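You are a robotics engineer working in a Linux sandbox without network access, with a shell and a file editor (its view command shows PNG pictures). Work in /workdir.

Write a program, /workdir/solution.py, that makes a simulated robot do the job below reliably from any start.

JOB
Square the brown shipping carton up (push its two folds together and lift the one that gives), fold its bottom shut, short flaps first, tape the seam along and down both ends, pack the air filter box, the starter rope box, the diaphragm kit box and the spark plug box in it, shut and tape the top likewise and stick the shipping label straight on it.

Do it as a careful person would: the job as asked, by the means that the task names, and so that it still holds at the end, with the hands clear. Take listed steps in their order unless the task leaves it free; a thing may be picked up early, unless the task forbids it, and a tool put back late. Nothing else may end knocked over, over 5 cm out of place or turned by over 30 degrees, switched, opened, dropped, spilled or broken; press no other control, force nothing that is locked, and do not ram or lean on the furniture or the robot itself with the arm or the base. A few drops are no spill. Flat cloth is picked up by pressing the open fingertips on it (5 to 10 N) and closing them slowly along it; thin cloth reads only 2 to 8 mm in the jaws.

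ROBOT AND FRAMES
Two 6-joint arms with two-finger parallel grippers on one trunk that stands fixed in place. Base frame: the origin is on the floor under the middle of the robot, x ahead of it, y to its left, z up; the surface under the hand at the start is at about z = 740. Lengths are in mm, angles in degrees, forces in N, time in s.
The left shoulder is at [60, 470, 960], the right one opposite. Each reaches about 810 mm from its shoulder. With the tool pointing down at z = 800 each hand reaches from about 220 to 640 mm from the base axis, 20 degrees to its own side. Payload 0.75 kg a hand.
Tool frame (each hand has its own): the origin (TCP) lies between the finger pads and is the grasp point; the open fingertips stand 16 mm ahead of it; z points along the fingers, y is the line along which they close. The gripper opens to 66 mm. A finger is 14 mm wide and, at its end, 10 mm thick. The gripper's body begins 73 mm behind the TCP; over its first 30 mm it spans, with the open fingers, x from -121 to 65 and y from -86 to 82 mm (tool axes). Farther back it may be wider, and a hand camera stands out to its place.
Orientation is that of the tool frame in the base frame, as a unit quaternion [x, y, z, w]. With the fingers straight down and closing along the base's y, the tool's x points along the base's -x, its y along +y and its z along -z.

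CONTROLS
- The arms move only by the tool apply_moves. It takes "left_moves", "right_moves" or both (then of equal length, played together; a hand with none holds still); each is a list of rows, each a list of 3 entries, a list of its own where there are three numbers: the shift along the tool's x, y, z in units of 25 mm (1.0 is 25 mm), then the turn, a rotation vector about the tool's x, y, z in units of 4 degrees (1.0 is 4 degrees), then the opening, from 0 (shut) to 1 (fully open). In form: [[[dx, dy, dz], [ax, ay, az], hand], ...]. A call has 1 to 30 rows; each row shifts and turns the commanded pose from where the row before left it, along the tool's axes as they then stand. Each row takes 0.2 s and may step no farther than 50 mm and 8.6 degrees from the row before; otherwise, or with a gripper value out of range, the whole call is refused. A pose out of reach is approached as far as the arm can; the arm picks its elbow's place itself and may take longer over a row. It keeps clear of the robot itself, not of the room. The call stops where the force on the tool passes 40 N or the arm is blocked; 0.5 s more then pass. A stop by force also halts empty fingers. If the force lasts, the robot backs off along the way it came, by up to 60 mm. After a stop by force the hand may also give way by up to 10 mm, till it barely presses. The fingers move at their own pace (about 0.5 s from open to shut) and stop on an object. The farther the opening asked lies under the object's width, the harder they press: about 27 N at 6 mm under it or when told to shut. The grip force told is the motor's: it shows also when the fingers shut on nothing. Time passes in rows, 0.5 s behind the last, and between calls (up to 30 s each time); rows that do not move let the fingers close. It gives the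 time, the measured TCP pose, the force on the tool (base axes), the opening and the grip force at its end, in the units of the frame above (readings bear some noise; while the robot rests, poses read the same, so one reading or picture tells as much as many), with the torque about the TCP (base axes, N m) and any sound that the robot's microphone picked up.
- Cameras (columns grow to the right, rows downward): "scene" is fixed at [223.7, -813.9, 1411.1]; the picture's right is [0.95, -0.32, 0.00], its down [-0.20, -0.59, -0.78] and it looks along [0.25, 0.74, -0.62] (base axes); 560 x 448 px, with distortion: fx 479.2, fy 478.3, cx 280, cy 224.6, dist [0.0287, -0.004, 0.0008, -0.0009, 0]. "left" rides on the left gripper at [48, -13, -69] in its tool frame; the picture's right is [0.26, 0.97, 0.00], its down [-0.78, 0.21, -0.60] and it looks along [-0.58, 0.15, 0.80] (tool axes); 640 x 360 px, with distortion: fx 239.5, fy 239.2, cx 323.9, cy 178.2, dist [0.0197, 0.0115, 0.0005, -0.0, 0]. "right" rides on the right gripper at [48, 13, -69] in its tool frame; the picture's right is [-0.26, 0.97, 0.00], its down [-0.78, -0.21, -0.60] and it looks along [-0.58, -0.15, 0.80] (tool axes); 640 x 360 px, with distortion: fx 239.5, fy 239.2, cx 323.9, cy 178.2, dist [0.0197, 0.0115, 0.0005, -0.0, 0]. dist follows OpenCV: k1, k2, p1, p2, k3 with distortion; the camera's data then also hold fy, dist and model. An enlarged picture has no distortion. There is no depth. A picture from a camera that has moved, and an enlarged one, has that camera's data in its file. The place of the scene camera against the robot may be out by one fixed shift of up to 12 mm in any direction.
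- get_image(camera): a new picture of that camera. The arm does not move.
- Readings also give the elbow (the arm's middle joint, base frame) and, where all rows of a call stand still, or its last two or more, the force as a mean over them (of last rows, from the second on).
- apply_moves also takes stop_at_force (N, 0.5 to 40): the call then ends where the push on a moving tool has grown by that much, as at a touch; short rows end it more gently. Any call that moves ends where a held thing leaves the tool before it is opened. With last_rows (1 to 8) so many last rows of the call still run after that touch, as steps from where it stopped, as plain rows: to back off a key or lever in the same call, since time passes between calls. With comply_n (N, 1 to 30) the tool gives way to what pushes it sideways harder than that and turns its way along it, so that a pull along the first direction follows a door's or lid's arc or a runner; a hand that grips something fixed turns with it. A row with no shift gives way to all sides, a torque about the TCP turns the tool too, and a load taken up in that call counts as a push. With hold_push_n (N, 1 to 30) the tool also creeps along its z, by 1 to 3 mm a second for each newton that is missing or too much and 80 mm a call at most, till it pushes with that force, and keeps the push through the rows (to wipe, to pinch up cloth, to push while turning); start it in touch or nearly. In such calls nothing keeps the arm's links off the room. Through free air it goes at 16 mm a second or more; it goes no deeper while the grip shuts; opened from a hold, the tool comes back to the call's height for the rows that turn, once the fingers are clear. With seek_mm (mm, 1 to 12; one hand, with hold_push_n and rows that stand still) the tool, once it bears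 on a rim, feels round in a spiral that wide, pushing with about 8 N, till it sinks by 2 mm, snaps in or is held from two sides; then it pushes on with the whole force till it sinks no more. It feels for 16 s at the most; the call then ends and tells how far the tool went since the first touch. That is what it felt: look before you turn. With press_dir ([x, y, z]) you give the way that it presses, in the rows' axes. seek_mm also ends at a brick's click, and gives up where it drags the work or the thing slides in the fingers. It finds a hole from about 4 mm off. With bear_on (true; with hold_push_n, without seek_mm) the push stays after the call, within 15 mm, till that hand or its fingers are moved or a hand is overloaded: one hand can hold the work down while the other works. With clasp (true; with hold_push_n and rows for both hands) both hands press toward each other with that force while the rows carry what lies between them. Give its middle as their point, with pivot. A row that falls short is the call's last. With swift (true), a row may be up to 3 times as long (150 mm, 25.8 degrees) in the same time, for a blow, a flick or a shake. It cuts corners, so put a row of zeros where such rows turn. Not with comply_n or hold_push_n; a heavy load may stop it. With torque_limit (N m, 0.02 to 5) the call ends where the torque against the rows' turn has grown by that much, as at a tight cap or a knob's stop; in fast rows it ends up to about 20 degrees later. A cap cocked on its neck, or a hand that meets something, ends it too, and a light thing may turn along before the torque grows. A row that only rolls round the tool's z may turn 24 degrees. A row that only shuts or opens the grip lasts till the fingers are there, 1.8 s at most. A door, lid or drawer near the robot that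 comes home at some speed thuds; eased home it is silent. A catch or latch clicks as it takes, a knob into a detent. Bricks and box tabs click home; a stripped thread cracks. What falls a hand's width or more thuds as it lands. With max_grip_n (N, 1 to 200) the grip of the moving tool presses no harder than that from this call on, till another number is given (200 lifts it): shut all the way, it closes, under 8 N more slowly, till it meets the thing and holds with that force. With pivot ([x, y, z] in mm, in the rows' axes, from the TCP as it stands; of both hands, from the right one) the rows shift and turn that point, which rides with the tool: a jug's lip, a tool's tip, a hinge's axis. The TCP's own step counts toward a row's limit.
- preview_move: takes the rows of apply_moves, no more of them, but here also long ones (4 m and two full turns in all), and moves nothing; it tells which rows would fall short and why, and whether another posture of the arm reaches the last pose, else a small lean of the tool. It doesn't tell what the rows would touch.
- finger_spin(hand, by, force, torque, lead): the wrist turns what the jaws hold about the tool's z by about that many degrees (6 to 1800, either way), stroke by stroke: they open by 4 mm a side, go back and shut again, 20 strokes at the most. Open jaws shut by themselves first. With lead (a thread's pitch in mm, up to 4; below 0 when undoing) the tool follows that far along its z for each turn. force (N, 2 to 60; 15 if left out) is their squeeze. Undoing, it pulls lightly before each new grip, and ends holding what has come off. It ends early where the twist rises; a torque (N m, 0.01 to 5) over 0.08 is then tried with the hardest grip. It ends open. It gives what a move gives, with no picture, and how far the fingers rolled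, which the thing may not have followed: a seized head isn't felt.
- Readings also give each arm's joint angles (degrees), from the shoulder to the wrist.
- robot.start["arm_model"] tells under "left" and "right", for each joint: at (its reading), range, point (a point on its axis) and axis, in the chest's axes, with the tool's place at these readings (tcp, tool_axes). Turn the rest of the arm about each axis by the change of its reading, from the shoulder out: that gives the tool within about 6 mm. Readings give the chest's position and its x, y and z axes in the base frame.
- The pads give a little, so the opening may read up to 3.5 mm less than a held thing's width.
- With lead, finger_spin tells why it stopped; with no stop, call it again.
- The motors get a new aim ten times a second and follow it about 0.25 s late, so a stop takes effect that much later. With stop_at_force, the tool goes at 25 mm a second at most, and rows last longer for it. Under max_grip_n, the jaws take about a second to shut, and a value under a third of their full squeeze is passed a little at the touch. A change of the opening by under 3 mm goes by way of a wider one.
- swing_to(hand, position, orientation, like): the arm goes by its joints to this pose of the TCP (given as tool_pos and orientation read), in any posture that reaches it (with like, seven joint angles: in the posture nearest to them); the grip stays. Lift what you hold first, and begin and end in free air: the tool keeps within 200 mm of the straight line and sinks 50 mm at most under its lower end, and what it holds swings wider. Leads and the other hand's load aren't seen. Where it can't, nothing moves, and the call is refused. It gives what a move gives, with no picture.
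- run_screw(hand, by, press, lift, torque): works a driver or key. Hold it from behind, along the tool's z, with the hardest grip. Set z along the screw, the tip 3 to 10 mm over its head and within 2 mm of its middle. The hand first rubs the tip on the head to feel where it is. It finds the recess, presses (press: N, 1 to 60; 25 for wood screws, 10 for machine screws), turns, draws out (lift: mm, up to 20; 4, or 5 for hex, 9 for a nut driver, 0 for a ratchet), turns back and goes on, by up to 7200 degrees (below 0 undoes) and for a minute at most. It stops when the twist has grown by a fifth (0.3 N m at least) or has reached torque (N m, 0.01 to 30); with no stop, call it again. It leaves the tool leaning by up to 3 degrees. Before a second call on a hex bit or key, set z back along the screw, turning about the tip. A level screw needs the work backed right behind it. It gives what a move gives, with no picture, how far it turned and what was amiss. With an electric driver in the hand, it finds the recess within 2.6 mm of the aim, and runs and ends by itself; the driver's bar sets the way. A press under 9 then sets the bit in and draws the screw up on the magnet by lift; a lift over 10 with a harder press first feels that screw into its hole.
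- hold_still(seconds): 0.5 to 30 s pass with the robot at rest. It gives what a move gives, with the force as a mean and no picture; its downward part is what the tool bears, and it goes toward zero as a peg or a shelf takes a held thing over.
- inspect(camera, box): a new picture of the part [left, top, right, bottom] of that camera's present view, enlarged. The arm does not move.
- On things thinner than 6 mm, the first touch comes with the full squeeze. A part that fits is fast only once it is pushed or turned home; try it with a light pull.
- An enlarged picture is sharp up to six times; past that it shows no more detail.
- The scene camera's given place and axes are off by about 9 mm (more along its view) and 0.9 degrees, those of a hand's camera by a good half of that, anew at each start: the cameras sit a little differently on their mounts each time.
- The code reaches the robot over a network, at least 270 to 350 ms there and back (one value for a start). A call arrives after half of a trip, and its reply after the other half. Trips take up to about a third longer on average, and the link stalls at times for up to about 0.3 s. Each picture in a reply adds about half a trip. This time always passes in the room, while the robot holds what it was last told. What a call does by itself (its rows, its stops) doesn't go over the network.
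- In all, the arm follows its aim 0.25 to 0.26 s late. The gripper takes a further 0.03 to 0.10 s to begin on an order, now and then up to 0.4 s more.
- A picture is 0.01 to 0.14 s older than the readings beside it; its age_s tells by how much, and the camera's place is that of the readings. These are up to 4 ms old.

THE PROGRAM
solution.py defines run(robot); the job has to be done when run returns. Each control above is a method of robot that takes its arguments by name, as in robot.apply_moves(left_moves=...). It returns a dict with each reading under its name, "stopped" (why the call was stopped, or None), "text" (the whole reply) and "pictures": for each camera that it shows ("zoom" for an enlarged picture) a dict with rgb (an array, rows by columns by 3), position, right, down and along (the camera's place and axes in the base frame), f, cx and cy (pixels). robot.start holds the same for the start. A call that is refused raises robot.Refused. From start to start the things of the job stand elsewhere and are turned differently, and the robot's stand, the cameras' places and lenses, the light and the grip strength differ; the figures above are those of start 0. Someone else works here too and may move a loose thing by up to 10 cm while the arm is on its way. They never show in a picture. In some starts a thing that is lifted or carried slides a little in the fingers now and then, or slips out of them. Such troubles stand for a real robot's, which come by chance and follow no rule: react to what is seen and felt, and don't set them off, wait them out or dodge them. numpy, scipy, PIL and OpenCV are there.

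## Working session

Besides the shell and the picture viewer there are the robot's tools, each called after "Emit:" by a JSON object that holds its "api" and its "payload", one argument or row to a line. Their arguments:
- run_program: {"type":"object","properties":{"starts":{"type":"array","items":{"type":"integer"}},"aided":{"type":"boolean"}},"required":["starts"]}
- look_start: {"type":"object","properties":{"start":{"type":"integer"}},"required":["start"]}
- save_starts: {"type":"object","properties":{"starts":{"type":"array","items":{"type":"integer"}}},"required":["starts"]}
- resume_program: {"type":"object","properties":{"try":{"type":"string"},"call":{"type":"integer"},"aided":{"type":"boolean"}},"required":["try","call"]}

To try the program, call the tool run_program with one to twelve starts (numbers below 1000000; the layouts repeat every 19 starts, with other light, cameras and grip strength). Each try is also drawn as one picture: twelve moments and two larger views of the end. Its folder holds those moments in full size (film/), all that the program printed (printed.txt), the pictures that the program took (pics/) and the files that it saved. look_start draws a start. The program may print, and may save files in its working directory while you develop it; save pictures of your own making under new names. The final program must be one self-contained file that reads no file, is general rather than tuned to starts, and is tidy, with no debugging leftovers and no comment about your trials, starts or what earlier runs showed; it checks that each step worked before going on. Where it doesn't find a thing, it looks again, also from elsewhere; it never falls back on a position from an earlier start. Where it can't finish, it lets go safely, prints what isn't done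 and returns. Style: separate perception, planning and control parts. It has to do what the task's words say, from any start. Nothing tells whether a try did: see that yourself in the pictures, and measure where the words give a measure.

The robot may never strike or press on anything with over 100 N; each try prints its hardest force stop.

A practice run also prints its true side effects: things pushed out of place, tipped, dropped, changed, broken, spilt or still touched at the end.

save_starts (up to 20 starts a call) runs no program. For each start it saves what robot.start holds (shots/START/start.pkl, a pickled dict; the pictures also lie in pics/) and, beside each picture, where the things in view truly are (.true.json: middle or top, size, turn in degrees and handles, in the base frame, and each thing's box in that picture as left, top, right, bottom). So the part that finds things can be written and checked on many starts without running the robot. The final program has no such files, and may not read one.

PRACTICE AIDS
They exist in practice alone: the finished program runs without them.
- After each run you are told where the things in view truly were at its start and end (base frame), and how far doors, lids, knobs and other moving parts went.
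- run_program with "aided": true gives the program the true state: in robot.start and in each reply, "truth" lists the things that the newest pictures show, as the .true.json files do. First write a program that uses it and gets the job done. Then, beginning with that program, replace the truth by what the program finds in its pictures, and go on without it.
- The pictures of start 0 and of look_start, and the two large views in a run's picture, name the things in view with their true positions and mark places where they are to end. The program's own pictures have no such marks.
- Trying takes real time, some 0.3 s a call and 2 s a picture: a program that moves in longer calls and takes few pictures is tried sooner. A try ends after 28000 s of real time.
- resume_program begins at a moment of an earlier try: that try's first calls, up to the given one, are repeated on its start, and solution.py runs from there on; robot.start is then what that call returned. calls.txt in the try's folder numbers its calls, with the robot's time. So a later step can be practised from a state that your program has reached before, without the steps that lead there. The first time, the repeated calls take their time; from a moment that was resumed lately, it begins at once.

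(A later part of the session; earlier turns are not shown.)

```bash
cd /workdir; ls; ls runs | tail -5; cat src/a_geometry.py
```

```text
dev
pics
runs
shots
solution.py
src
start0
tools
v
026_start14
027_start14
028_start14
029_start14
030_start14
"""Squares up, tapes, packs, shuts and labels a shipping carton with two arms.

Parts: geometry and kinematics, perception, control, planning, and the job's steps.
Lengths are in mm, angles in degrees, forces in N; places are in the base frame.
"""
import itertools
import re

import cv2
import numpy as np
from scipy.ndimage import map_coordinates
from scipy.optimize import least_squares
from scipy.spatial.transform import Rotation


class Failure(Exception):
    """A step could not be finished."""


# ======================================================================================
# Geometry and kinematics
# ======================================================================================

TABLE = 740.0
HANDS = ("left", "right")
SIDE = {"left": 1, "right": -1}
UP = np.array([0.0, 0.0, 1.0])
POINTING_DOWN = np.diag([-1.0, 1.0, -1.0])
JOINT_RANGE = np.array([[-175, 175], [-104, 70], [2, 178], [-175, 175], [-105, 126], [-175, 175]], float)
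ELBOW_OFFSET, UPPER_ARM, FOREARM, WRIST_TO_TCP = 59.5, 300.0, 300.0, 199.7
FULL_OPENING = 66.0
TIP = 16.0


def vec(*values):
    return np.array(values, float)


def unit(v):
    return np.asarray(v, float) / np.linalg.norm(v)


def cosd(a):
    return np.cos(np.radians(a))


def sind(a):
    return np.sin(np.radians(a))


def bearing(v):
    return float(np.degrees(np.arctan2(v[1], v[0])))


def wrap(angle, period=360.0):
    return (angle + period / 2) % period - period / 2


def rot_x(a):
    c, s = cosd(a), sind(a)
    return np.array([[1, 0, 0], [0, c, -s], [0, s, c]])


def rot_y(a):
    c, s = cosd(a), sind(a)
    return np.array([[c, 0, s], [0, 1, 0], [-s, 0, c]])


def rot_z(a):
    c, s = cosd(a), sind(a)
    return np.array([[c, -s, 0], [s, c, 0], [0, 0, 1]])


def rot_of(rotvec):
    return cv2.Rodrigues(np.radians(np.asarray(rotvec, float)))[0]


def rotvec_of(rot):
    return np.degrees(Rotation.from_matrix(rot).as_rotvec())


def axes_from(z, x=None, y=None):
    """Axes with z as given, and x or y as near to the given direction as can be."""
    z = unit(z)
    if y is None:
        y = np.cross(z, x)
    x = unit(np.cross(y, z))
    return np.column_stack([x, np.cross(z, x), z])


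class Pose:
    """A place and three axes (the columns of rot)."""

    def __init__(self, pos=(0, 0, 0), rot=np.eye(3)):
        self.pos, self.rot = np.array(pos, float), np.array(rot, float)

    def __matmul__(self, other):
        if isinstance(other, Pose):
            return Pose(self.pos + self.rot @ other.pos, self.rot @ other.rot)
        return np.asarray(other, float) @ self.rot.T + self.pos

    def inv(self):
        return Pose(-self.rot.T @ self.pos, self.rot.T)

    def shifted(self, by):
        return Pose(self.pos + by, self.rot)

    def advanced(self, by):
        return self.shifted(by * self.rot[:, 2])

    def toward(self, other, part):
        turn = rot_of(part * rotvec_of(self.rot.T @ other.rot))
        return Pose(self.pos + part * (other.pos - self.pos), self.rot @ turn)

    def gap(self, other):
        """Distance and angle to another pose."""
        return np.linalg.norm(other.pos - self.pos), np.linalg.norm(rotvec_of(self.rot.T @ other.rot))

    @property
    def yaw(self):
        return bearing(self.rot[:, 0])


def on_table(x, y, yaw=0.0, z=TABLE):
    return Pose((x, y, z), rot_z(yaw))


def shoulder(hand):
    return vec(60, 470 * SIDE[hand], 960)


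def arm_points(hand, q):
    """Elbow, wrist and tool pose at these joint angles."""
    s = -SIDE[hand]
    rot = rot_z(s * q[0]) @ rot_y(q[1])
    elbow = shoulder(hand) + rot @ vec(ELBOW_OFFSET, 0, UPPER_ARM)
    rot = rot @ rot_y(q[2])
    wrist = elbow + FOREARM * rot[:, 2]
    rot = rot @ rot_z(s * q[3]) @ rot_y(q[4]) @ rot_z(s * q[5])
    return elbow, wrist, Pose(wrist + WRIST_TO_TCP * rot[:, 2], rot)


def forward(hand, q):
    return arm_points(hand, q)[2]


def joint_axes(hand, q):
    """A point on each joint's axis, and the axes."""
    s = -SIDE[hand]
    elbow, wrist, tool = arm_points(hand, q)
    across = rot_z(s * q[0])[:, 1]
    fore = rot_z(s * q[0]) @ rot_y(q[1] + q[2]) @ rot_z(s * q[3])
    return (np.array([shoulder(hand), shoulder(hand), elbow, wrist, wrist, wrist]),
            np.array([s * UP, across, across, s * fore[:, 2], fore[:, 1], s * tool.rot[:, 2]]))


def joint_torques(hand, q, point, force):
    """The joints' torques (N m) that a force at that point makes."""
    origins, axes = joint_axes(hand, q)
    return (np.cross(point - origins, force) * axes).sum(1) / 1000


def postures(hand, pose):
    """Both sets of joint angles (wrist flipped or not) that give the pose, whatever the ranges."""
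    s = -SIDE[hand]
    wrist = pose.pos - WRIST_TO_TCP * pose.rot[:, 2] - shoulder(hand)
    out, upper = np.hypot(wrist[0], wrist[1]), np.hypot(ELBOW_OFFSET, UPPER_ARM)
    cos_bend = (wrist @ wrist - upper ** 2 - FOREARM ** 2) / (2 * upper * FOREARM)
    if abs(cos_bend) > 1:
        return []
    bend, lead = np.degrees(np.arccos(cos_bend)), bearing((UPPER_ARM, ELBOW_OFFSET))
    q1, q3 = bearing(wrist), bend + lead
    q2 = bearing((wrist[2], out)) - bearing((upper + FOREARM * cos_bend, FOREARM * sind(bend))) - lead
    m = (rot_z(q1) @ rot_y(q2 + q3)).T @ pose.rot
    q5 = np.degrees(np.arccos(np.clip(m[2, 2], -1, 1)))
    return [vec(s * q1, q2, q3, s * bearing(k * m[:, 2]), k * q5, s * bearing((-k * m[2, 0], k * m[2, 1])))
            for k in (1, -1)]


def joint_room(q):
    """How far the joints are from the ends of their ranges; a nearly straight arm counts as an end."""
    return min(np.minimum(q - JOINT_RANGE[:, 0], JOINT_RANGE[:, 1] - q).min(), q[2] - 20)


def inverse(hand, pose, near=vec(0, 0, 90, 0, 80, 0), room=0.0):
    """The reachable posture nearest to the given one, or None."""
    found = [q for q in postures(hand, pose) if joint_room(q) >= room]
    return min(found, key=lambda q: np.abs(q - near)[3:].sum(), default=None)


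def line(start, *goals, step=30.0, turn=6.0):
    """Poses along straight lines through the goals, in steps of at most that length and turn."""
    path = []
    for goal in goals:
        distance, angle = start.gap(goal)
        count = max(1, int(np.ceil(max(distance / step, angle / turn) - 1e-6)))
        path += [start.toward(goal, k / count) for k in range(1, count + 1)]
        start = goal
    return path


def joint_line(hand, start, goal, step=36.0, turn=7.0):
    """Joint angles along a straight line in joint space, in steps that keep the tool to those limits."""
    fine = np.linspace(start, goal, 25)
    poses = [forward(hand, q) for q in fine]
    cost = np.cumsum([0] + [max(np.divide(a.gap(b), (step, turn))) + 1e-6 for a, b in zip(poses, poses[1:])])
    parts = np.interp(np.linspace(0, cost[-1], int(np.ceil(cost[-1])) + 1), cost, np.linspace(0, 1, 25))
    return [start + part * (goal - start) for part in parts[1:]]


# The carton's measures, from hinge to hinge: half its length and width, the card's thickness,
# and for the long and the short flaps how far their hinges are from the middle.
HALF_LENGTH, HALF_WIDTH, CARD, FLAP = 110.0, 75.0, 3.5, 76.2
LONG_HINGE, SHORT_HINGE = 50.8, 46.8
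HALF_OUTSIDE = vec(HALF_LENGTH + CARD, HALF_WIDTH + CARD, LONG_HINGE + CARD / 2)
WALLS, BOTTOM, TOP = ("left", "right", "front", "back"), -1, 1


class Carton:
    """The carton in axes at its middle: x toward the right wall, y toward the front wall, z toward the top.

    The corner angle is 0 when it is flat and 90 when it is square; a flap's is 0 when open and 90 when shut.
    """

    def __init__(self, pose, corner=90.0, flaps=None):
        self.pose, self.corner = pose, corner
        self.flaps = {**{(wall, end): 0.0 for wall in WALLS for end in (BOTTOM, TOP)}, **(flaps or {})}

    @staticmethod
    def lying(front, corner):
        """The carton that lies on its front wall, whose middle is at that place on the table."""
        middle = (HALF_WIDTH * cosd(corner), 0, CARD + HALF_WIDTH * sind(corner))
        return Carton(front @ Pose(middle, rot_x(-90)), corner)

    def wall(self, name):
        """Axes in the middle of a wall's card, with y toward the top and z outward."""
        across = vec(cosd(self.corner), -sind(self.corner), 0)
        if name in ("left", "right"):
            middle, outward = vec(HALF_LENGTH, 0, 0), np.cross(UP, across)
        else:
            middle, outward = -HALF_WIDTH * across, vec(0, 1, 0)
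        sign = 1 if name in ("right", "front") else -1
        return self.pose @ Pose(sign * (middle + outward * CARD / 2), axes_from(sign * outward, y=UP))

    def flap(self, name, end, angle=None):
        """Axes in the middle of a flap's hinge, with y toward its free edge and z outward."""
        hinge = SHORT_HINGE if name in ("left", "right") else LONG_HINGE
        angle = self.flaps[name, end] if angle is None else angle
        return self.wall(name) @ Pose((0, end * hinge, 0), rot_z(90 - 90 * end) @ rot_x(-angle))

    def panels(self):
        """Each wall and flap by name: the axes in its middle, and its half sizes."""
        found = {}
        for name in WALLS:
            half, hinge = (HALF_WIDTH, SHORT_HINGE) if name in ("left", "right") else (HALF_LENGTH, LONG_HINGE)
            found[name] = self.wall(name), vec(half, hinge, CARD / 2)
            for end in (BOTTOM, TOP):
                found[name, end] = self.flap(name, end) @ Pose((0, FLAP / 2, 0)), vec(half - 2, FLAP / 2, CARD / 2)
        return found
```

```bash
cd /workdir; cat src/d_control.py src/e_plan.py
```

```text
# ======================================================================================
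# Control
# ======================================================================================

# The joints' stiffness (N m a degree), their friction (degrees), and the sag and added friction
# (degrees) that come with each metre of the arm's overhang.
STIFFNESS = vec(1.3, 4.6, 4.8, 0.65, 1.5, 0.15)
FRICTION = vec(0.17, 0.12, 0.34, 0.2, 0.22, 0.19)
SAG, LOAD_FRICTION = vec(0, 1.22, 0.85, 2.72, 1.35, 0), vec(0, 0.77, 0.24, 0, 0, 0)
ROW_STEP, ROW_TURN, ROWS_PER_CALL = 49.0, 8.4, 30


class Arm:
    """One arm: takes true poses and turns them into rows for the robot."""

    def __init__(self, hand, start):
        self.hand, self.calibration = hand, Calibration(hand)
        self.update(start)
        self.ordered = self.read          # the pose that the robot has been told
        self.aim = self.joints.copy()     # the true joint angles that are wanted
        self.lean = np.zeros(6)           # the share of each joint's friction that the order makes up for
        self.trim = np.zeros(6)           # what the order adds for sag that the model misses
        self.push = None                  # a force to exert: the point in tool axes, and the force
        self.opening = min(self.width, FULL_OPENING)

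    def update(self, reply):
        def value(name):
            return reply[f"{self.hand}_{name}"]

        self.read = Pose(value("tool_pos"), Rotation.from_quat(value("orientation")).as_matrix())
        self.joints = np.delete(np.array(value("joint angles"), float), 2)
        self.force = np.array(reply.get(f"{self.hand}_mean force", value("contact_force")), float)
        self.width = float(value("width"))

    def set_calibration(self, calibration):
        self.aim = self.aim + calibration.joint_zero - self.calibration.joint_zero
        self.calibration = calibration

    def pose_at(self, q):
        return forward(self.hand, q).shifted(self.calibration.base_shift)

    @property
    def pose(self):
        """Where the tool truly is."""
        return self.calibration.tool(self.read, self.joints)

    @property
    def goal(self):
        """Where the tool is wanted."""
        return self.pose_at(self.aim)

    def solve(self, pose, near=None, room=1.5):
        """True joint angles for a true pose, or None."""
        near = self.aim if near is None else near
        found = [q for q in postures(self.hand, pose.shifted(-self.calibration.base_shift))
                 if joint_room(q - self.calibration.joint_zero) >= room]
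        return min(found, key=lambda q: np.abs(q - near)[3:].sum(), default=None)

    def trace(self, path, near=None, room=1.5):
        """Joint angles along a path of poses, or None if a pose is out of reach or the wrist would flip."""
        track = [self.aim if near is None else near]
        for pose in path:
            q = self.solve(pose, track[-1], room)
            if q is None or np.abs(q - track[-1]).max() > 70:
                return None
            track.append(q)
        return track[1:]

    def order_for(self, q, last):
        """The pose to order so that the joints, with their sag and friction, go from last to q."""
        self.lean = np.where(np.abs(q - last) > 0.1, np.sign(q - last), self.lean)
        self.aim = q
        elbow, wrist, tool = arm_points(self.hand, q)
        overhang = sum(joint_torques(self.hand, q, point, weight * UP) * (np.arange(6) < count)
                       for point, weight, count in ((elbow, 0.8, 2), (wrist, 1.0, 3), (tool.pos, 0.7, 6)))
        motors = q - self.calibration.joint_zero + self.trim + SAG * overhang
        motors += self.lean * (FRICTION + LOAD_FRICTION * np.abs(overhang))
        if self.push is not None:
            motors += joint_torques(self.hand, q, tool @ self.push[0], self.push[1]) / STIFFNESS
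        return forward(self.hand, np.clip(motors, JOINT_RANGE[:, 0] + 0.3, JOINT_RANGE[:, 1] - 0.3))

    def row_to(self, pose):
        step = self.ordered.inv() @ pose
        self.ordered = pose
        return [(step.pos / 25).tolist(), (rotvec_of(step.rot) / 4).tolist(), float(np.clip(self.opening / FULL_OPENING, 0, 1))]

    @property
    def stand(self):
        """The true joint angles."""
        q = self.solve(self.pose, self.joints, room=-30)
        return self.joints + self.calibration.joint_zero if q is None else q

    def stopped_between(self, first, second):
        """After a stop the robot's order lies on the row's line, as far along as the tool got."""
        way = second.pos - first.pos
        self.ordered = first.toward(second, (self.read.pos - first.pos) @ way / (way @ way + 1e-6))
        self.aim = self.stand


class Rig:
    """Both arms and the cameras."""

    def __init__(self, robot):
        self.robot = robot
        self.arms = {hand: Arm(hand, robot.start) for hand in HANDS}
        self.left, self.right = self.arms["left"], self.arms["right"]
        self.reply = robot.start

    def take(self, reply):
        self.reply = reply
        for arm in self.arms.values():
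            arm.update(reply)
        return reply

    def play(self, tracks, openings=None, **options):
        """Runs joint tracks, by hand, together. Gives the reason of a stop, or None."""
        for hand, opening in (openings or {}).items():
            self.arms[hand].opening = opening
        arms = [self.arms[hand] for hand in tracks]
        orders = {arm: [arm.ordered] for arm in arms}
        last = {arm: arm.stand if arm.push is None else arm.aim for arm in arms}
        for k in range(max(len(track) for track in tracks.values())):
            ends = {}
            for arm in arms:
                q = tracks[arm.hand][min(k, len(tracks[arm.hand]) - 1)]
                ends[arm] = arm.order_for(q, last[arm])
                last[arm] = np.where(np.abs(q - last[arm]) > 0.1, q, last[arm])
            parts = int(max(max(np.divide(orders[arm][-1].gap(ends[arm]), (ROW_STEP, ROW_TURN))) for arm in arms)) + 1
            for arm in arms:
                orders[arm] += [orders[arm][-1].toward(ends[arm], part / parts) for part in range(1, parts + 1)]
        for first in range(0, len(orders[arms[0]]) - 1, ROWS_PER_CALL):
            moves = {f"{arm.hand}_moves": [arm.row_to(pose) for pose in orders[arm][first + 1:first + 1 + ROWS_PER_CALL]]
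                     for arm in arms}
            reply = self.take(self.robot.apply_moves(**moves, **options))
            stopped = reply["stopped"] or next((f"{key}: {reply[key]}" for key in reply if "out of reach" in key), None)
            if stopped:
                row = re.search(r"row (\d+)", stopped)
                for arm in arms:
                    k = min(first + (int(row.group(1)) if row else ROWS_PER_CALL), len(orders[arm]) - 1)
                    arm.stopped_between(*orders[arm][k - 1:k + 1])
                return stopped
        return None

    def anchor(self, hand):
        """In free air, tells the robot its present order outright, since rows only tell changes."""
        arm = self.arms[hand]
        self.take(self.robot.swing_to(hand=hand, position=arm.ordered.pos.tolist(), like=np.insert(arm.joints, 2, 0).tolist(),
                                      orientation=Rotation.from_matrix(arm.ordered.rot).as_quat().tolist()))

    def follow(self, paths, openings=None, **options):
        """Runs paths of true poses, by hand, together."""
        tracks = {hand: self.arms[hand].trace(path) for hand, path in paths.items()}
        for hand, track in tracks.items():
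            if track is None:
                raise Failure(f"the {hand} hand cannot reach along its way to {paths[hand][-1].pos.round()}")
        return self.play(tracks, openings, **options)

    def move(self, hand, *goals, step=30.0, turn=6.0, opening=None, **options):
        """Moves one hand along straight lines."""
        path = line(self.arms[hand].goal, *goals, step=step, turn=turn)
        return self.follow({hand: path}, None if opening is None else {hand: opening}, **options)

    def move_both(self, left, right, step=30.0, turn=6.0, openings=None, **options):
        """Moves both hands along straight lines, arriving together."""
        goals = {"left": left, "right": right}
        count = max(len(line(self.arms[h].goal, goals[h], step=step, turn=turn)) for h in HANDS)
        paths = {h: [self.arms[h].goal.toward(goals[h], k / count) for k in range(1, count + 1)] for h in HANDS}
        return self.follow(paths, openings, **options)

    def swing(self, goals, openings=None):
        """Takes the hands to these joint angles, straight in joint space."""
        return self.play({h: joint_line(h, self.arms[h].aim, q) for h, q in goals.items()}, openings)

    def grip(self, hand, opening, rows=3, **options):
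        """Opens or shuts the fingers and gives their opening."""
        arm = self.arms[hand]
        self.play({hand: [arm.aim] * rows}, {hand: opening}, **options)
        return arm.width

    def settle(self, *hands, within=1.5, tries=3):
        """In free air, trims the orders till the tools are where they are wanted."""
        for _ in range(tries):
            off = [self.arms[h] for h in hands if max(np.divide(self.arms[h].pose.gap(self.arms[h].goal), (1, 0.5))) > within]
            if not off:
                return
            for arm in off:
                arm.trim = arm.trim + 0.6 * np.clip(arm.aim - arm.stand, -3, 3)
            self.play({arm.hand: [arm.aim] for arm in off})

    def wait(self, seconds):
        self.take(self.robot.hold_still(seconds=seconds))

    def look(self, camera, box=None):
        """A new picture; a hand's camera comes with its calibrated pose."""
        if box is None:
            reply = self.robot.get_image(camera=camera)
        else:
            reply = self.robot.inspect(camera=camera, box=[int(v) for v in box])
        view = View(next(iter(reply["pictures"].values())))
        if camera in self.arms:
            arm = self.arms[camera]
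            view.hand, view.read, view.joints, view.tool, view.opening = camera, arm.read, arm.joints, arm.pose, arm.width
            view.pose = arm.calibration.camera(view.told, arm.read, arm.joints)
        return view


# ======================================================================================
# Planning
# ======================================================================================

def camera_mount(hand):
    s = SIDE[hand]
    return Pose((48, -13 * s, -70), axes_from((-0.574, 0.154 * s, 0.804), x=(0.259 * s, 0.966, 0)))


def looking_at(hand, target, distance, azimuth, dip, roll=0.0):
    """The tool pose whose camera sees the target from that far, looking that way and so far down.

    With no roll the fingers point below the line of sight; at 180 they point above it.
    """
    along = rot_z(azimuth) @ rot_y(dip) @ vec(1, 0, 0)
    axes = axes_from(along, x=rot_z(azimuth) @ vec(0, 1, 0)) @ rot_z(roll)
    return Pose(target - distance * along, axes) @ camera_mount(hand).inv()


def rest_posture(hand):
    return inverse(hand, Pose((340, 480 * SIDE[hand], 1040), POINTING_DOWN))


# Distance, azimuth against the line from the shoulder, dip and roll of the calibration pictures.
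CALIBRATION_VIEWS = ((340, -60, 55, -120), (340, 0, 45, -60), (340, 60, 45, -90), (340, 10, 70, 0),
                     (340, 60, 45, 60), (400, 60, 45, 150), (340, 0, 45, 90))


def calibration_postures(arm, middle):
    """Postures of varied joint angles from which the hand's camera sees the flat carton."""
    s, toward = SIDE[arm.hand], middle - shoulder(arm.hand)
    found = []
    for distance, azimuth, dip, roll in CALIBRATION_VIEWS:
        for nearer in range(0, 200, 20):
            target = middle - nearer * unit(toward * (1, 1, 0))
            pose = looking_at(arm.hand, target, distance, bearing(toward) - s * azimuth, dip, -s * roll)
            q = inverse(arm.hand, pose, room=6)
            if q is not None and q[4] > 12 and abs(q[3]) < 110:
                found.append(q)
                break
    return found


# Corners of the gripper, in tool axes.
GRIPPER = np.array([(x, y, TIP) for x in (-7, 7) for y in (-43, 43)] +
                   [(x, y, z) for x in (-25, 25) for y in (-80, 80) for z in (-73, -100)] +
                   [(68, y, -75) for y in (-25, 25)] + [(-121, y, z) for y in (-22, 22) for z in (-103, -145)], float)


def lowest(pose, load=GRIPPER):
    return (pose @ load)[:, 2].min()


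def raised(arm, q, floor, load=GRIPPER):
    """The posture with the tool lifted straight till it is over the floor, or as far as it goes."""
    for _ in range(20):
        pose = arm.pose_at(q)
        higher = arm.solve(pose.shifted(UP * min(floor - lowest(pose, load) + 0.5, 30)), q)
        if lowest(pose, load) >= floor or higher is None or np.abs(higher - q).max() > 40:
            break
        q = higher
    return q


def overhead_track(arm, goal, floor, load=GRIPPER):
    """A joint track to the goal posture that keeps the gripper over the floor on its way."""
    start, end = raised(arm, arm.aim, floor, load), raised(arm, goal, floor, load)
    middle = [raised(arm, q, floor, load) for q in joint_line(arm.hand, start, end)]
    rise = arm.trace(line(arm.goal, arm.pose_at(start))) or [start]
    sink = arm.trace(line(arm.pose_at(end), arm.pose_at(goal)), end) or [goal]
    track = [arm.aim]
    for q in rise + middle + sink:
        if np.abs(q - track[-1]).max() > 0.01:
            track.append(q)
    return track[1:] or track


def viewpoint(arm, target, distance, azimuth, dip, floor):
    """The posture nearest to the wished one from which the camera sees the target, or None."""
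    best, least = None, np.inf
    for turn, tilt, roll in itertools.product((0, -15, 15, -30, 30), (0, 12, 24), range(-150, 181, 30)):
        pose = looking_at(arm.hand, target, distance, azimuth + turn, min(dip + tilt, 89), roll)
        q = arm.solve(pose, vec(0, 0, 90, 0, 80, 0), room=5)
        if q is not None and lowest(pose) > floor and abs(q[3]) < 125:
            cost = abs(turn) + tilt + 0.05 * np.abs(q - arm.aim).sum() + max(0, 20 - abs(q[4]))
            best, least = (q, cost) if cost < least else (best, least)
    return best
```

```bash
cd /workdir; cat dev/h.py; cat solution.py; cat dev/coll.py; cat dev/dry.py
```

```text
"""development harness"""
import pickle,os,sys,time,glob
import numpy as np
np.set_printoptions(precision=1,suppress=True,linewidth=200)
import lib
from lib import *
class Counted:
    def __init__(s,robot,n=0):
        s._r=robot; s.n=n; s.start=robot.start; s.Refused=robot.Refused; s.truth={}; s._t(robot.start); s.log=open('log.txt','a')
    def _t(s,r):
        for t in r.get('truth',[]) or []: s.truth[t['name'].replace('brown shipping carton ','').replace('brown shipping ','')]=t
        s.fresh={t['name'].replace('brown shipping carton ','').replace('brown shipping ','') for t in r.get('truth',[]) or []}
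    def __getattr__(s,k):
        f=getattr(s._r,k)
        def g(**kw):
            s.n+=1; r=f(**kw); s._t(r)
            if 'left_tool_pos' in r:
                o={a:b for a,b in kw.items() if not a.endswith('_moves')}
                s.log.write(f"#{s.n} {k} {o} rows={[len(kw[a]) for a in kw if a.endswith('_moves')]} t={r['t']} L{r['left_tool_pos']} F{r['left_contact_force']} w{r['left_width']} R{r['right_tool_pos']} F{r['right_contact_force']} w{r['right_width']} stop={r['stopped']}\n")
                extra=[l for l in r['text'].split('\n') if not l.startswith(('left_','right_','chest','t:','truth')) and l.strip() and 'joints allow' not in l]
                if any('out of reach' in l for l in extra): print('SHORT',s.n,[l for l in extra if 'out of reach' in l][0][-110:])
                if extra: s.log.write('   '+' | '.join(extra)[:600]+'\n')
            else: s.log.write(f"#{s.n} {k} {kw}\n")
            s.log.flush()
            return r
        return g
def checkpoint(rig,name,**state):
    rig.wait(0.5); rb=rig.robot; rig.robot=None; rep=rig.reply; rig.reply=None
    pickle.dump(dict(rig=rig,n=rb.n,t=rep['t'],state=state,truth=rb.truth),open(f'ck_{name}.pkl','wb')); rig.robot=rb; rig.reply=rep
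    print('CK',name,os.path.basename(os.getcwd()),'call',rb.n,'t',rep['t'])
def begin(robot,name='*'):
    """fresh rig, or that of the checkpoint that matches the resumed moment"""
    if robot.start['t']<0.01: return Rig(Counted(robot)),None
    st=os.path.basename(os.getcwd()).split('_')[1]
    for f in sorted(glob.glob(f'/workdir/runs/*_{st}*/ck_{name}.pkl'),reverse=True):
        d=pickle.load(open(f,'rb'))
        if abs(d['t']-robot.start['t'])<40 and all(np.abs(d['rig'].arms[h].read.pos-robot.start[h+'_tool_pos']).max()<4.0 for h in HANDS):
            rig=d['rig']
            for a in rig.arms.values():
                for k,v in vars(Arm(a.hand,robot.start)).items(): a.__dict__.setdefault(k,v)
            rig.robot=Counted(robot,d['n']); rig.robot.truth={**d['truth'],**rig.robot.truth}; rig.take(robot.start); print('resumed',f[14:]); return rig,d['state']
    raise SystemExit(f"no checkpoint at t={robot.start['t']}")
def keep(name,view,rig=None):
    sm=view.smooth; view.smooth=None
    if rig: view.truth={k:rig.robot.truth[k] for k in rig.robot.fresh}
    pickle.dump(view,open(name+'.view','wb')); view.smooth=sm; return view
def load(f):
    v=pickle.load(open(f,'rb')); v.smooth=cv2.GaussianBlur(v.rgb.astype(np.float32),(0,0),0.6); return v
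def show(rig,tag='',hs=HANDS):
    for h in hs:
        a=rig.arms[h]; print(f"{tag} t={rig.reply['t']} {h[0]} p{a.pose.pos} d{a.pose.pos-a.goal.pos} r{rotvec_of(a.pose.rot@a.goal.rot.T)} F{a.force} w{a.width}",rig.reply['stopped'] or '')
def angles(rig):
    T=rig.robot.truth; o=[]
    for k in ('right wall','left wall','back wall'):
        if k in rig.robot.fresh: o.append(f"{k[0]}W={T[k]['now']:.0f}")
    for e in ('bottom','top'):
        o.append(e[0].upper()+'['+' '.join(f"{s[0]}{T[f'{s} {e} flap']['now']:.0f}" for s in ('left','right','front','back') if f'{s} {e} flap' in rig.robot.fresh)+']')
    c=T.get('carton')
    if c: o.append(f"c{[int(v) for v in c['centre']]} y{c['yaw']:.0f} t{c['tilt']}"+('' if 'carton' in rig.robot.fresh else '?'))
    return ' '.join(o)
def go(rig,hand,q,floor=900,**kw):
    if isinstance(q,Pose):
        p=q; q=rig.arms[hand].solve(p)
        if q is None: raise Failure(f'unreachable {hand} {p.pos}')
    return rig.play({hand:overhead_track(rig.arms[hand],q,floor)},**kw)
def tip(p,R): return Pose(p,R).advanced(-TIP)
def rest(rig,*hs,floor=960): rig.play({h:overhead_track(rig.arms[h],rest_posture(h),floor) for h in hs or HANDS})
def zoom(rig,hand,v,p,half=53):
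    c=v.project(p); c=np.clip(c,(half,half*9/16),(640-half,360-half*9/16)); return rig.look(hand,[c[0]-half,c[1]-half*9/16,c[0]+half,c[1]+half*9/16])
def gun_truth(rig):
    g=rig.robot.truth['red tape gun']; return g
def true_carton(rig,look=True):
    """carton from truth: any walls in view"""
    if look: rig.look('scene')
    T=rig.robot.truth; fr=rig.robot.fresh; pts=[]
    names={'front':'carton','left':'left wall','right':'right wall','back':'back wall'}
    th=[(180-T[n]['now'] if w=='back' else T[n]['now']) for w,n in names.items() if n in fr and w!='front']
    flaps={(w,e):T[f'{w} {en} flap']['now'] for w in WALLS for e,en in((BOTTOM,'bottom'),(TOP,'top')) if f'{w} {en} flap' in T}
    c=Carton(Pose(),np.mean(th) if th else 90,flaps); Pn=c.panels()
    for w,n in names.items():
        if n in fr: pts.append((Pn[w][0].pos,T[n]['centre']))
        for e,en in((BOTTOM,'bottom'),(TOP,'top')):
            n=f'{w} {en} flap'
            if n in fr: pts+= [(Pn[w,e][0].pos,T[n]['centre']),(c.flap(w,e).pos,T[n]['pivot'])]
    A,B=np.array(pts,float).transpose(1,0,2); R=Rotation.align_vectors(B-B.mean(0),A-A.mean(0))[0].as_matrix()
    c.pose=Pose(B.mean(0)-R@A.mean(0),R); c.rms=np.abs(c.pose@A-B).max(); return c
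def tell(c):
    R=c.pose.rot; return f"K{c.pose.pos} yaw{c.pose.yaw:.1f} Z{np.round(R[:,2]*57.3)} th{c.corner:.0f} "+' '.join(f"{'BT'[e>0]}[{' '.join(f'{w[0]}{c.flaps[w,e]:.0f}' for w in WALLS)}]" for e in(BOTTOM,TOP))
import sys; sys.path.insert(0,'/workdir/dev')
from h import *
def run(robot):
    rig,st=begin(robot,'shorts'); F=st['flat']; end=BOTTOM
    c=true_carton(rig); X=c.pose.rot[:,0]
    def short(hand,a,up=0):
        s=SIDE[hand]; lean=np.interp(a,(90,135),(25,13)); R=axes_from(s*X*sind(lean)-UP*cosd(lean),x=np.cross(X,UP))
        r=np.interp(a,(0,45,90,110,135),(62,62,52,40,31))
        return tip(c.flap(hand,end,a)@(0,r,2)-10*R[:,0]-5*s*R[:,1]+up*UP,R)
    def long(hand,a,up=0):
        s=SIDE[hand]; lean=48; R=axes_from(s*X*sind(lean)-UP*cosd(lean),x=s*X)
        return tip(c.flap('front' if s>0 else 'back',end,a)@(0,np.interp(a,(0,45,90),(64,62,50)),7)-0*s*X+up*UP,R)
    def both(f,angs,up=0): return rig.follow({h:[f(h,a,up) for a in angs] for h in HANDS})
    rig.move_both(short('left',55),short('right',55),step=15)
    for lo,top in ((60,140),(70,155)):
        print(both(short,np.arange(lo,top+1,10)),both(short,[top]),tell(true_carton(rig)),rig.left.force,rig.right.force)
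        both(short,np.arange(top,69,-10)); print('rest',tell(true_carton(rig)))
    rig.move_both(short('left',70,80),short('right',70,80))
    checkpoint(rig,'shorts2',flat=F)
    c=true_carton(rig); X=c.pose.rot[:,0]
    rig.move_both(*[long(h,-15,40).shifted(-SIDE[h]*X*40) for h in HANDS]); rig.move_both(*[long(h,-15,40) for h in HANDS]); rig.settle(*HANDS)
    rig.move_both(*[long(h,-15) for h in HANDS],step=15)
    for angs in((-10,0,10,20),(25,30),(35,40)):
        print(both(long,angs),tell(true_carton(rig)),rig.left.force,rig.right.force)
    if rig.robot.truth['back bottom flap']['now']<25: return
    print(both(long,np.arange(50,91,10)),tell(true_carton(rig)),rig.left.force,rig.right.force)
    print(both(long,[96]),tell(true_carton(rig)),rig.left.force,rig.right.force)
    both(long,np.arange(90,19,-10)); print('rest',tell(true_carton(rig)))
    rig.move_both(*[long(h,20,40).shifted(-SIDE[h]*X*60) for h in HANDS]); print('rest',tell(true_carton(rig)))
    checkpoint(rig,'longs',flat=F)
from lib import *
def boxpts(x0,x1,y0,y1,z0,z1,d=6):
    g=[np.linspace(a,b,max(2,int(abs(b-a)/d)+2)) for a,b in((x0,x1),(y0,y1),(z0,z1))]
    P=np.array(np.meshgrid(*g,indexing='ij')).reshape(3,-1).T
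    on=np.zeros(len(P),bool)
    for k in range(3): on|=(P[:,k]==g[k][0])|(P[:,k]==g[k][-1])
    return P[on]
def gripper(hand,opening):
    s=SIDE[hand]; P={}
    F=[]
    for z in np.arange(16,-74,-4.):
        hw=min(4+(16-z)*25/56,29); th=min(5+(16-z)*18/56,22)
        for sg in(1,-1):
            F+=[(x,sg*(opening/2+y),z) for x in np.linspace(-hw,hw,7) for y in(0,th)]
    F=np.array(F); P['tip']=F[F[:,2]>5]; P['finger']=F[F[:,2]<=5]
    P['rail']=boxpts(-23,23,-80,80,-73,-98); P['cam']=boxpts(40,68,-13*s-18,-13*s+18,-66,-95)
    P['d405']=boxpts(-70,-121,-22,22,-100,-145); P['motor']=boxpts(-45,25,-25,25,-98,-200)
    return P
def dist_box(P,pose,half):
    q=np.abs(pose.inv()@P)-half; return np.linalg.norm(np.maximum(q,0),axis=1)+np.minimum(q.max(1),0)
def clearance(hand,pose,opening,carton=None,extra={},skip=('tip',)):
    best=(1e9,)
    for n,P in gripper(hand,opening).items():
        if n in skip: continue
        W=pose@P; best=min(best,(round(W[:,2].min()-TABLE,1),n,'table'))
        for k,(p,h) in {**(carton.panels() if carton else {}),**extra}.items(): best=min(best,(round(dist_box(W,p,h).min(),1),n,str(k)))
    return best
def between(pl,ol,pr,orr):
    from scipy.spatial import cKDTree
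    A=np.concatenate([pl@P for P in gripper('left',ol).values()]); B=np.concatenate([pr@P for P in gripper('right',orr).values()])
    return round(cKDTree(A).query(B)[0].min(),1)
"""kinematic dry run: python3 dry.py RUNDIR CKNAME"""
import sys,os,runpy,collections
from h import *
import h
class Mock:
    class Refused(Exception): pass
    def __init__(s,rig,t,truth):
        s.cmd={k:rig.arms[k].ordered for k in HANDS}; s.q={k:rig.arms[k].joints for k in HANDS}; s.w={k:rig.arms[k].width for k in HANDS}; s.t=t
        s.pic=pickle.load(open('/workdir/shots/14/start.pkl','rb'))['pictures']; s.truth=list(truth.values()); s.start=s.reply()
        for k in HANDS: s.start[k+'_tool_pos']=rig.arms[k].read.pos.tolist()
    def reply(s):
        r=dict(t=round(s.t,1),stopped=None,text='',truth=s.truth)
        for k in HANDS:
            q=inverse(k,s.cmd[k],s.q[k],-1); assert q is not None,(k,s.cmd[k].pos); s.q[k]=q
            elbow,wrist,tool=arm_points(k,q)
            q=q-SAG*sum(joint_torques(k,q,p,w*UP)*(np.arange(6)<c) for p,w,c in((elbow,.8,2),(wrist,1,3),(tool.pos,.7,6))); p=forward(k,q)
            r.update({k+'_tool_pos':p.pos.round(1).tolist(),k+'_orientation':Rotation.from_matrix(p.rot).as_quat(),k+'_joint angles':np.insert(q,2,0),k+'_contact_force':[0,0,0],k+'_moment':[0,0,0],k+'_width':s.w[k],k+'_finger_force':0})
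        return r
    def apply_moves(s,**kw):
        for k in HANDS:
            for d,a,g in kw.get(k+'_moves',[]): s.cmd[k]=s.cmd[k]@Pose(np.array(d)*25,rot_of(np.array(a)*4)); s.w[k]=g*66; s.reply()
        s.t+=.8+.2*max(len(kw.get(k+'_moves',[])) for k in HANDS); return s.reply()
    def swing_to(s,**kw): return s.reply()
    def hold_still(s,seconds): s.t+=seconds; return s.reply()
    def preview_move(s,**kw): return dict(text='')
    def get_image(s,camera): return dict(pictures={camera:s.pic[camera]},truth=s.truth)
    def inspect(s,camera,box): return s.get_image(camera)
run,name=sys.argv[1:3]; d=pickle.load(open(f'/workdir/runs/{run}/ck_{name}.pkl','rb'))
w='/tmp/dry/000_'+run.split('_')[1]; os.makedirs(w,exist_ok=True); os.chdir(w); h.DRY=True
m=Mock(d['rig'],d['t'],d['truth']); runpy.run_path('/workdir/solution.py')['run'](m); print('dry ok, t',round(m.t-d['t']),'call',d['n'])
```

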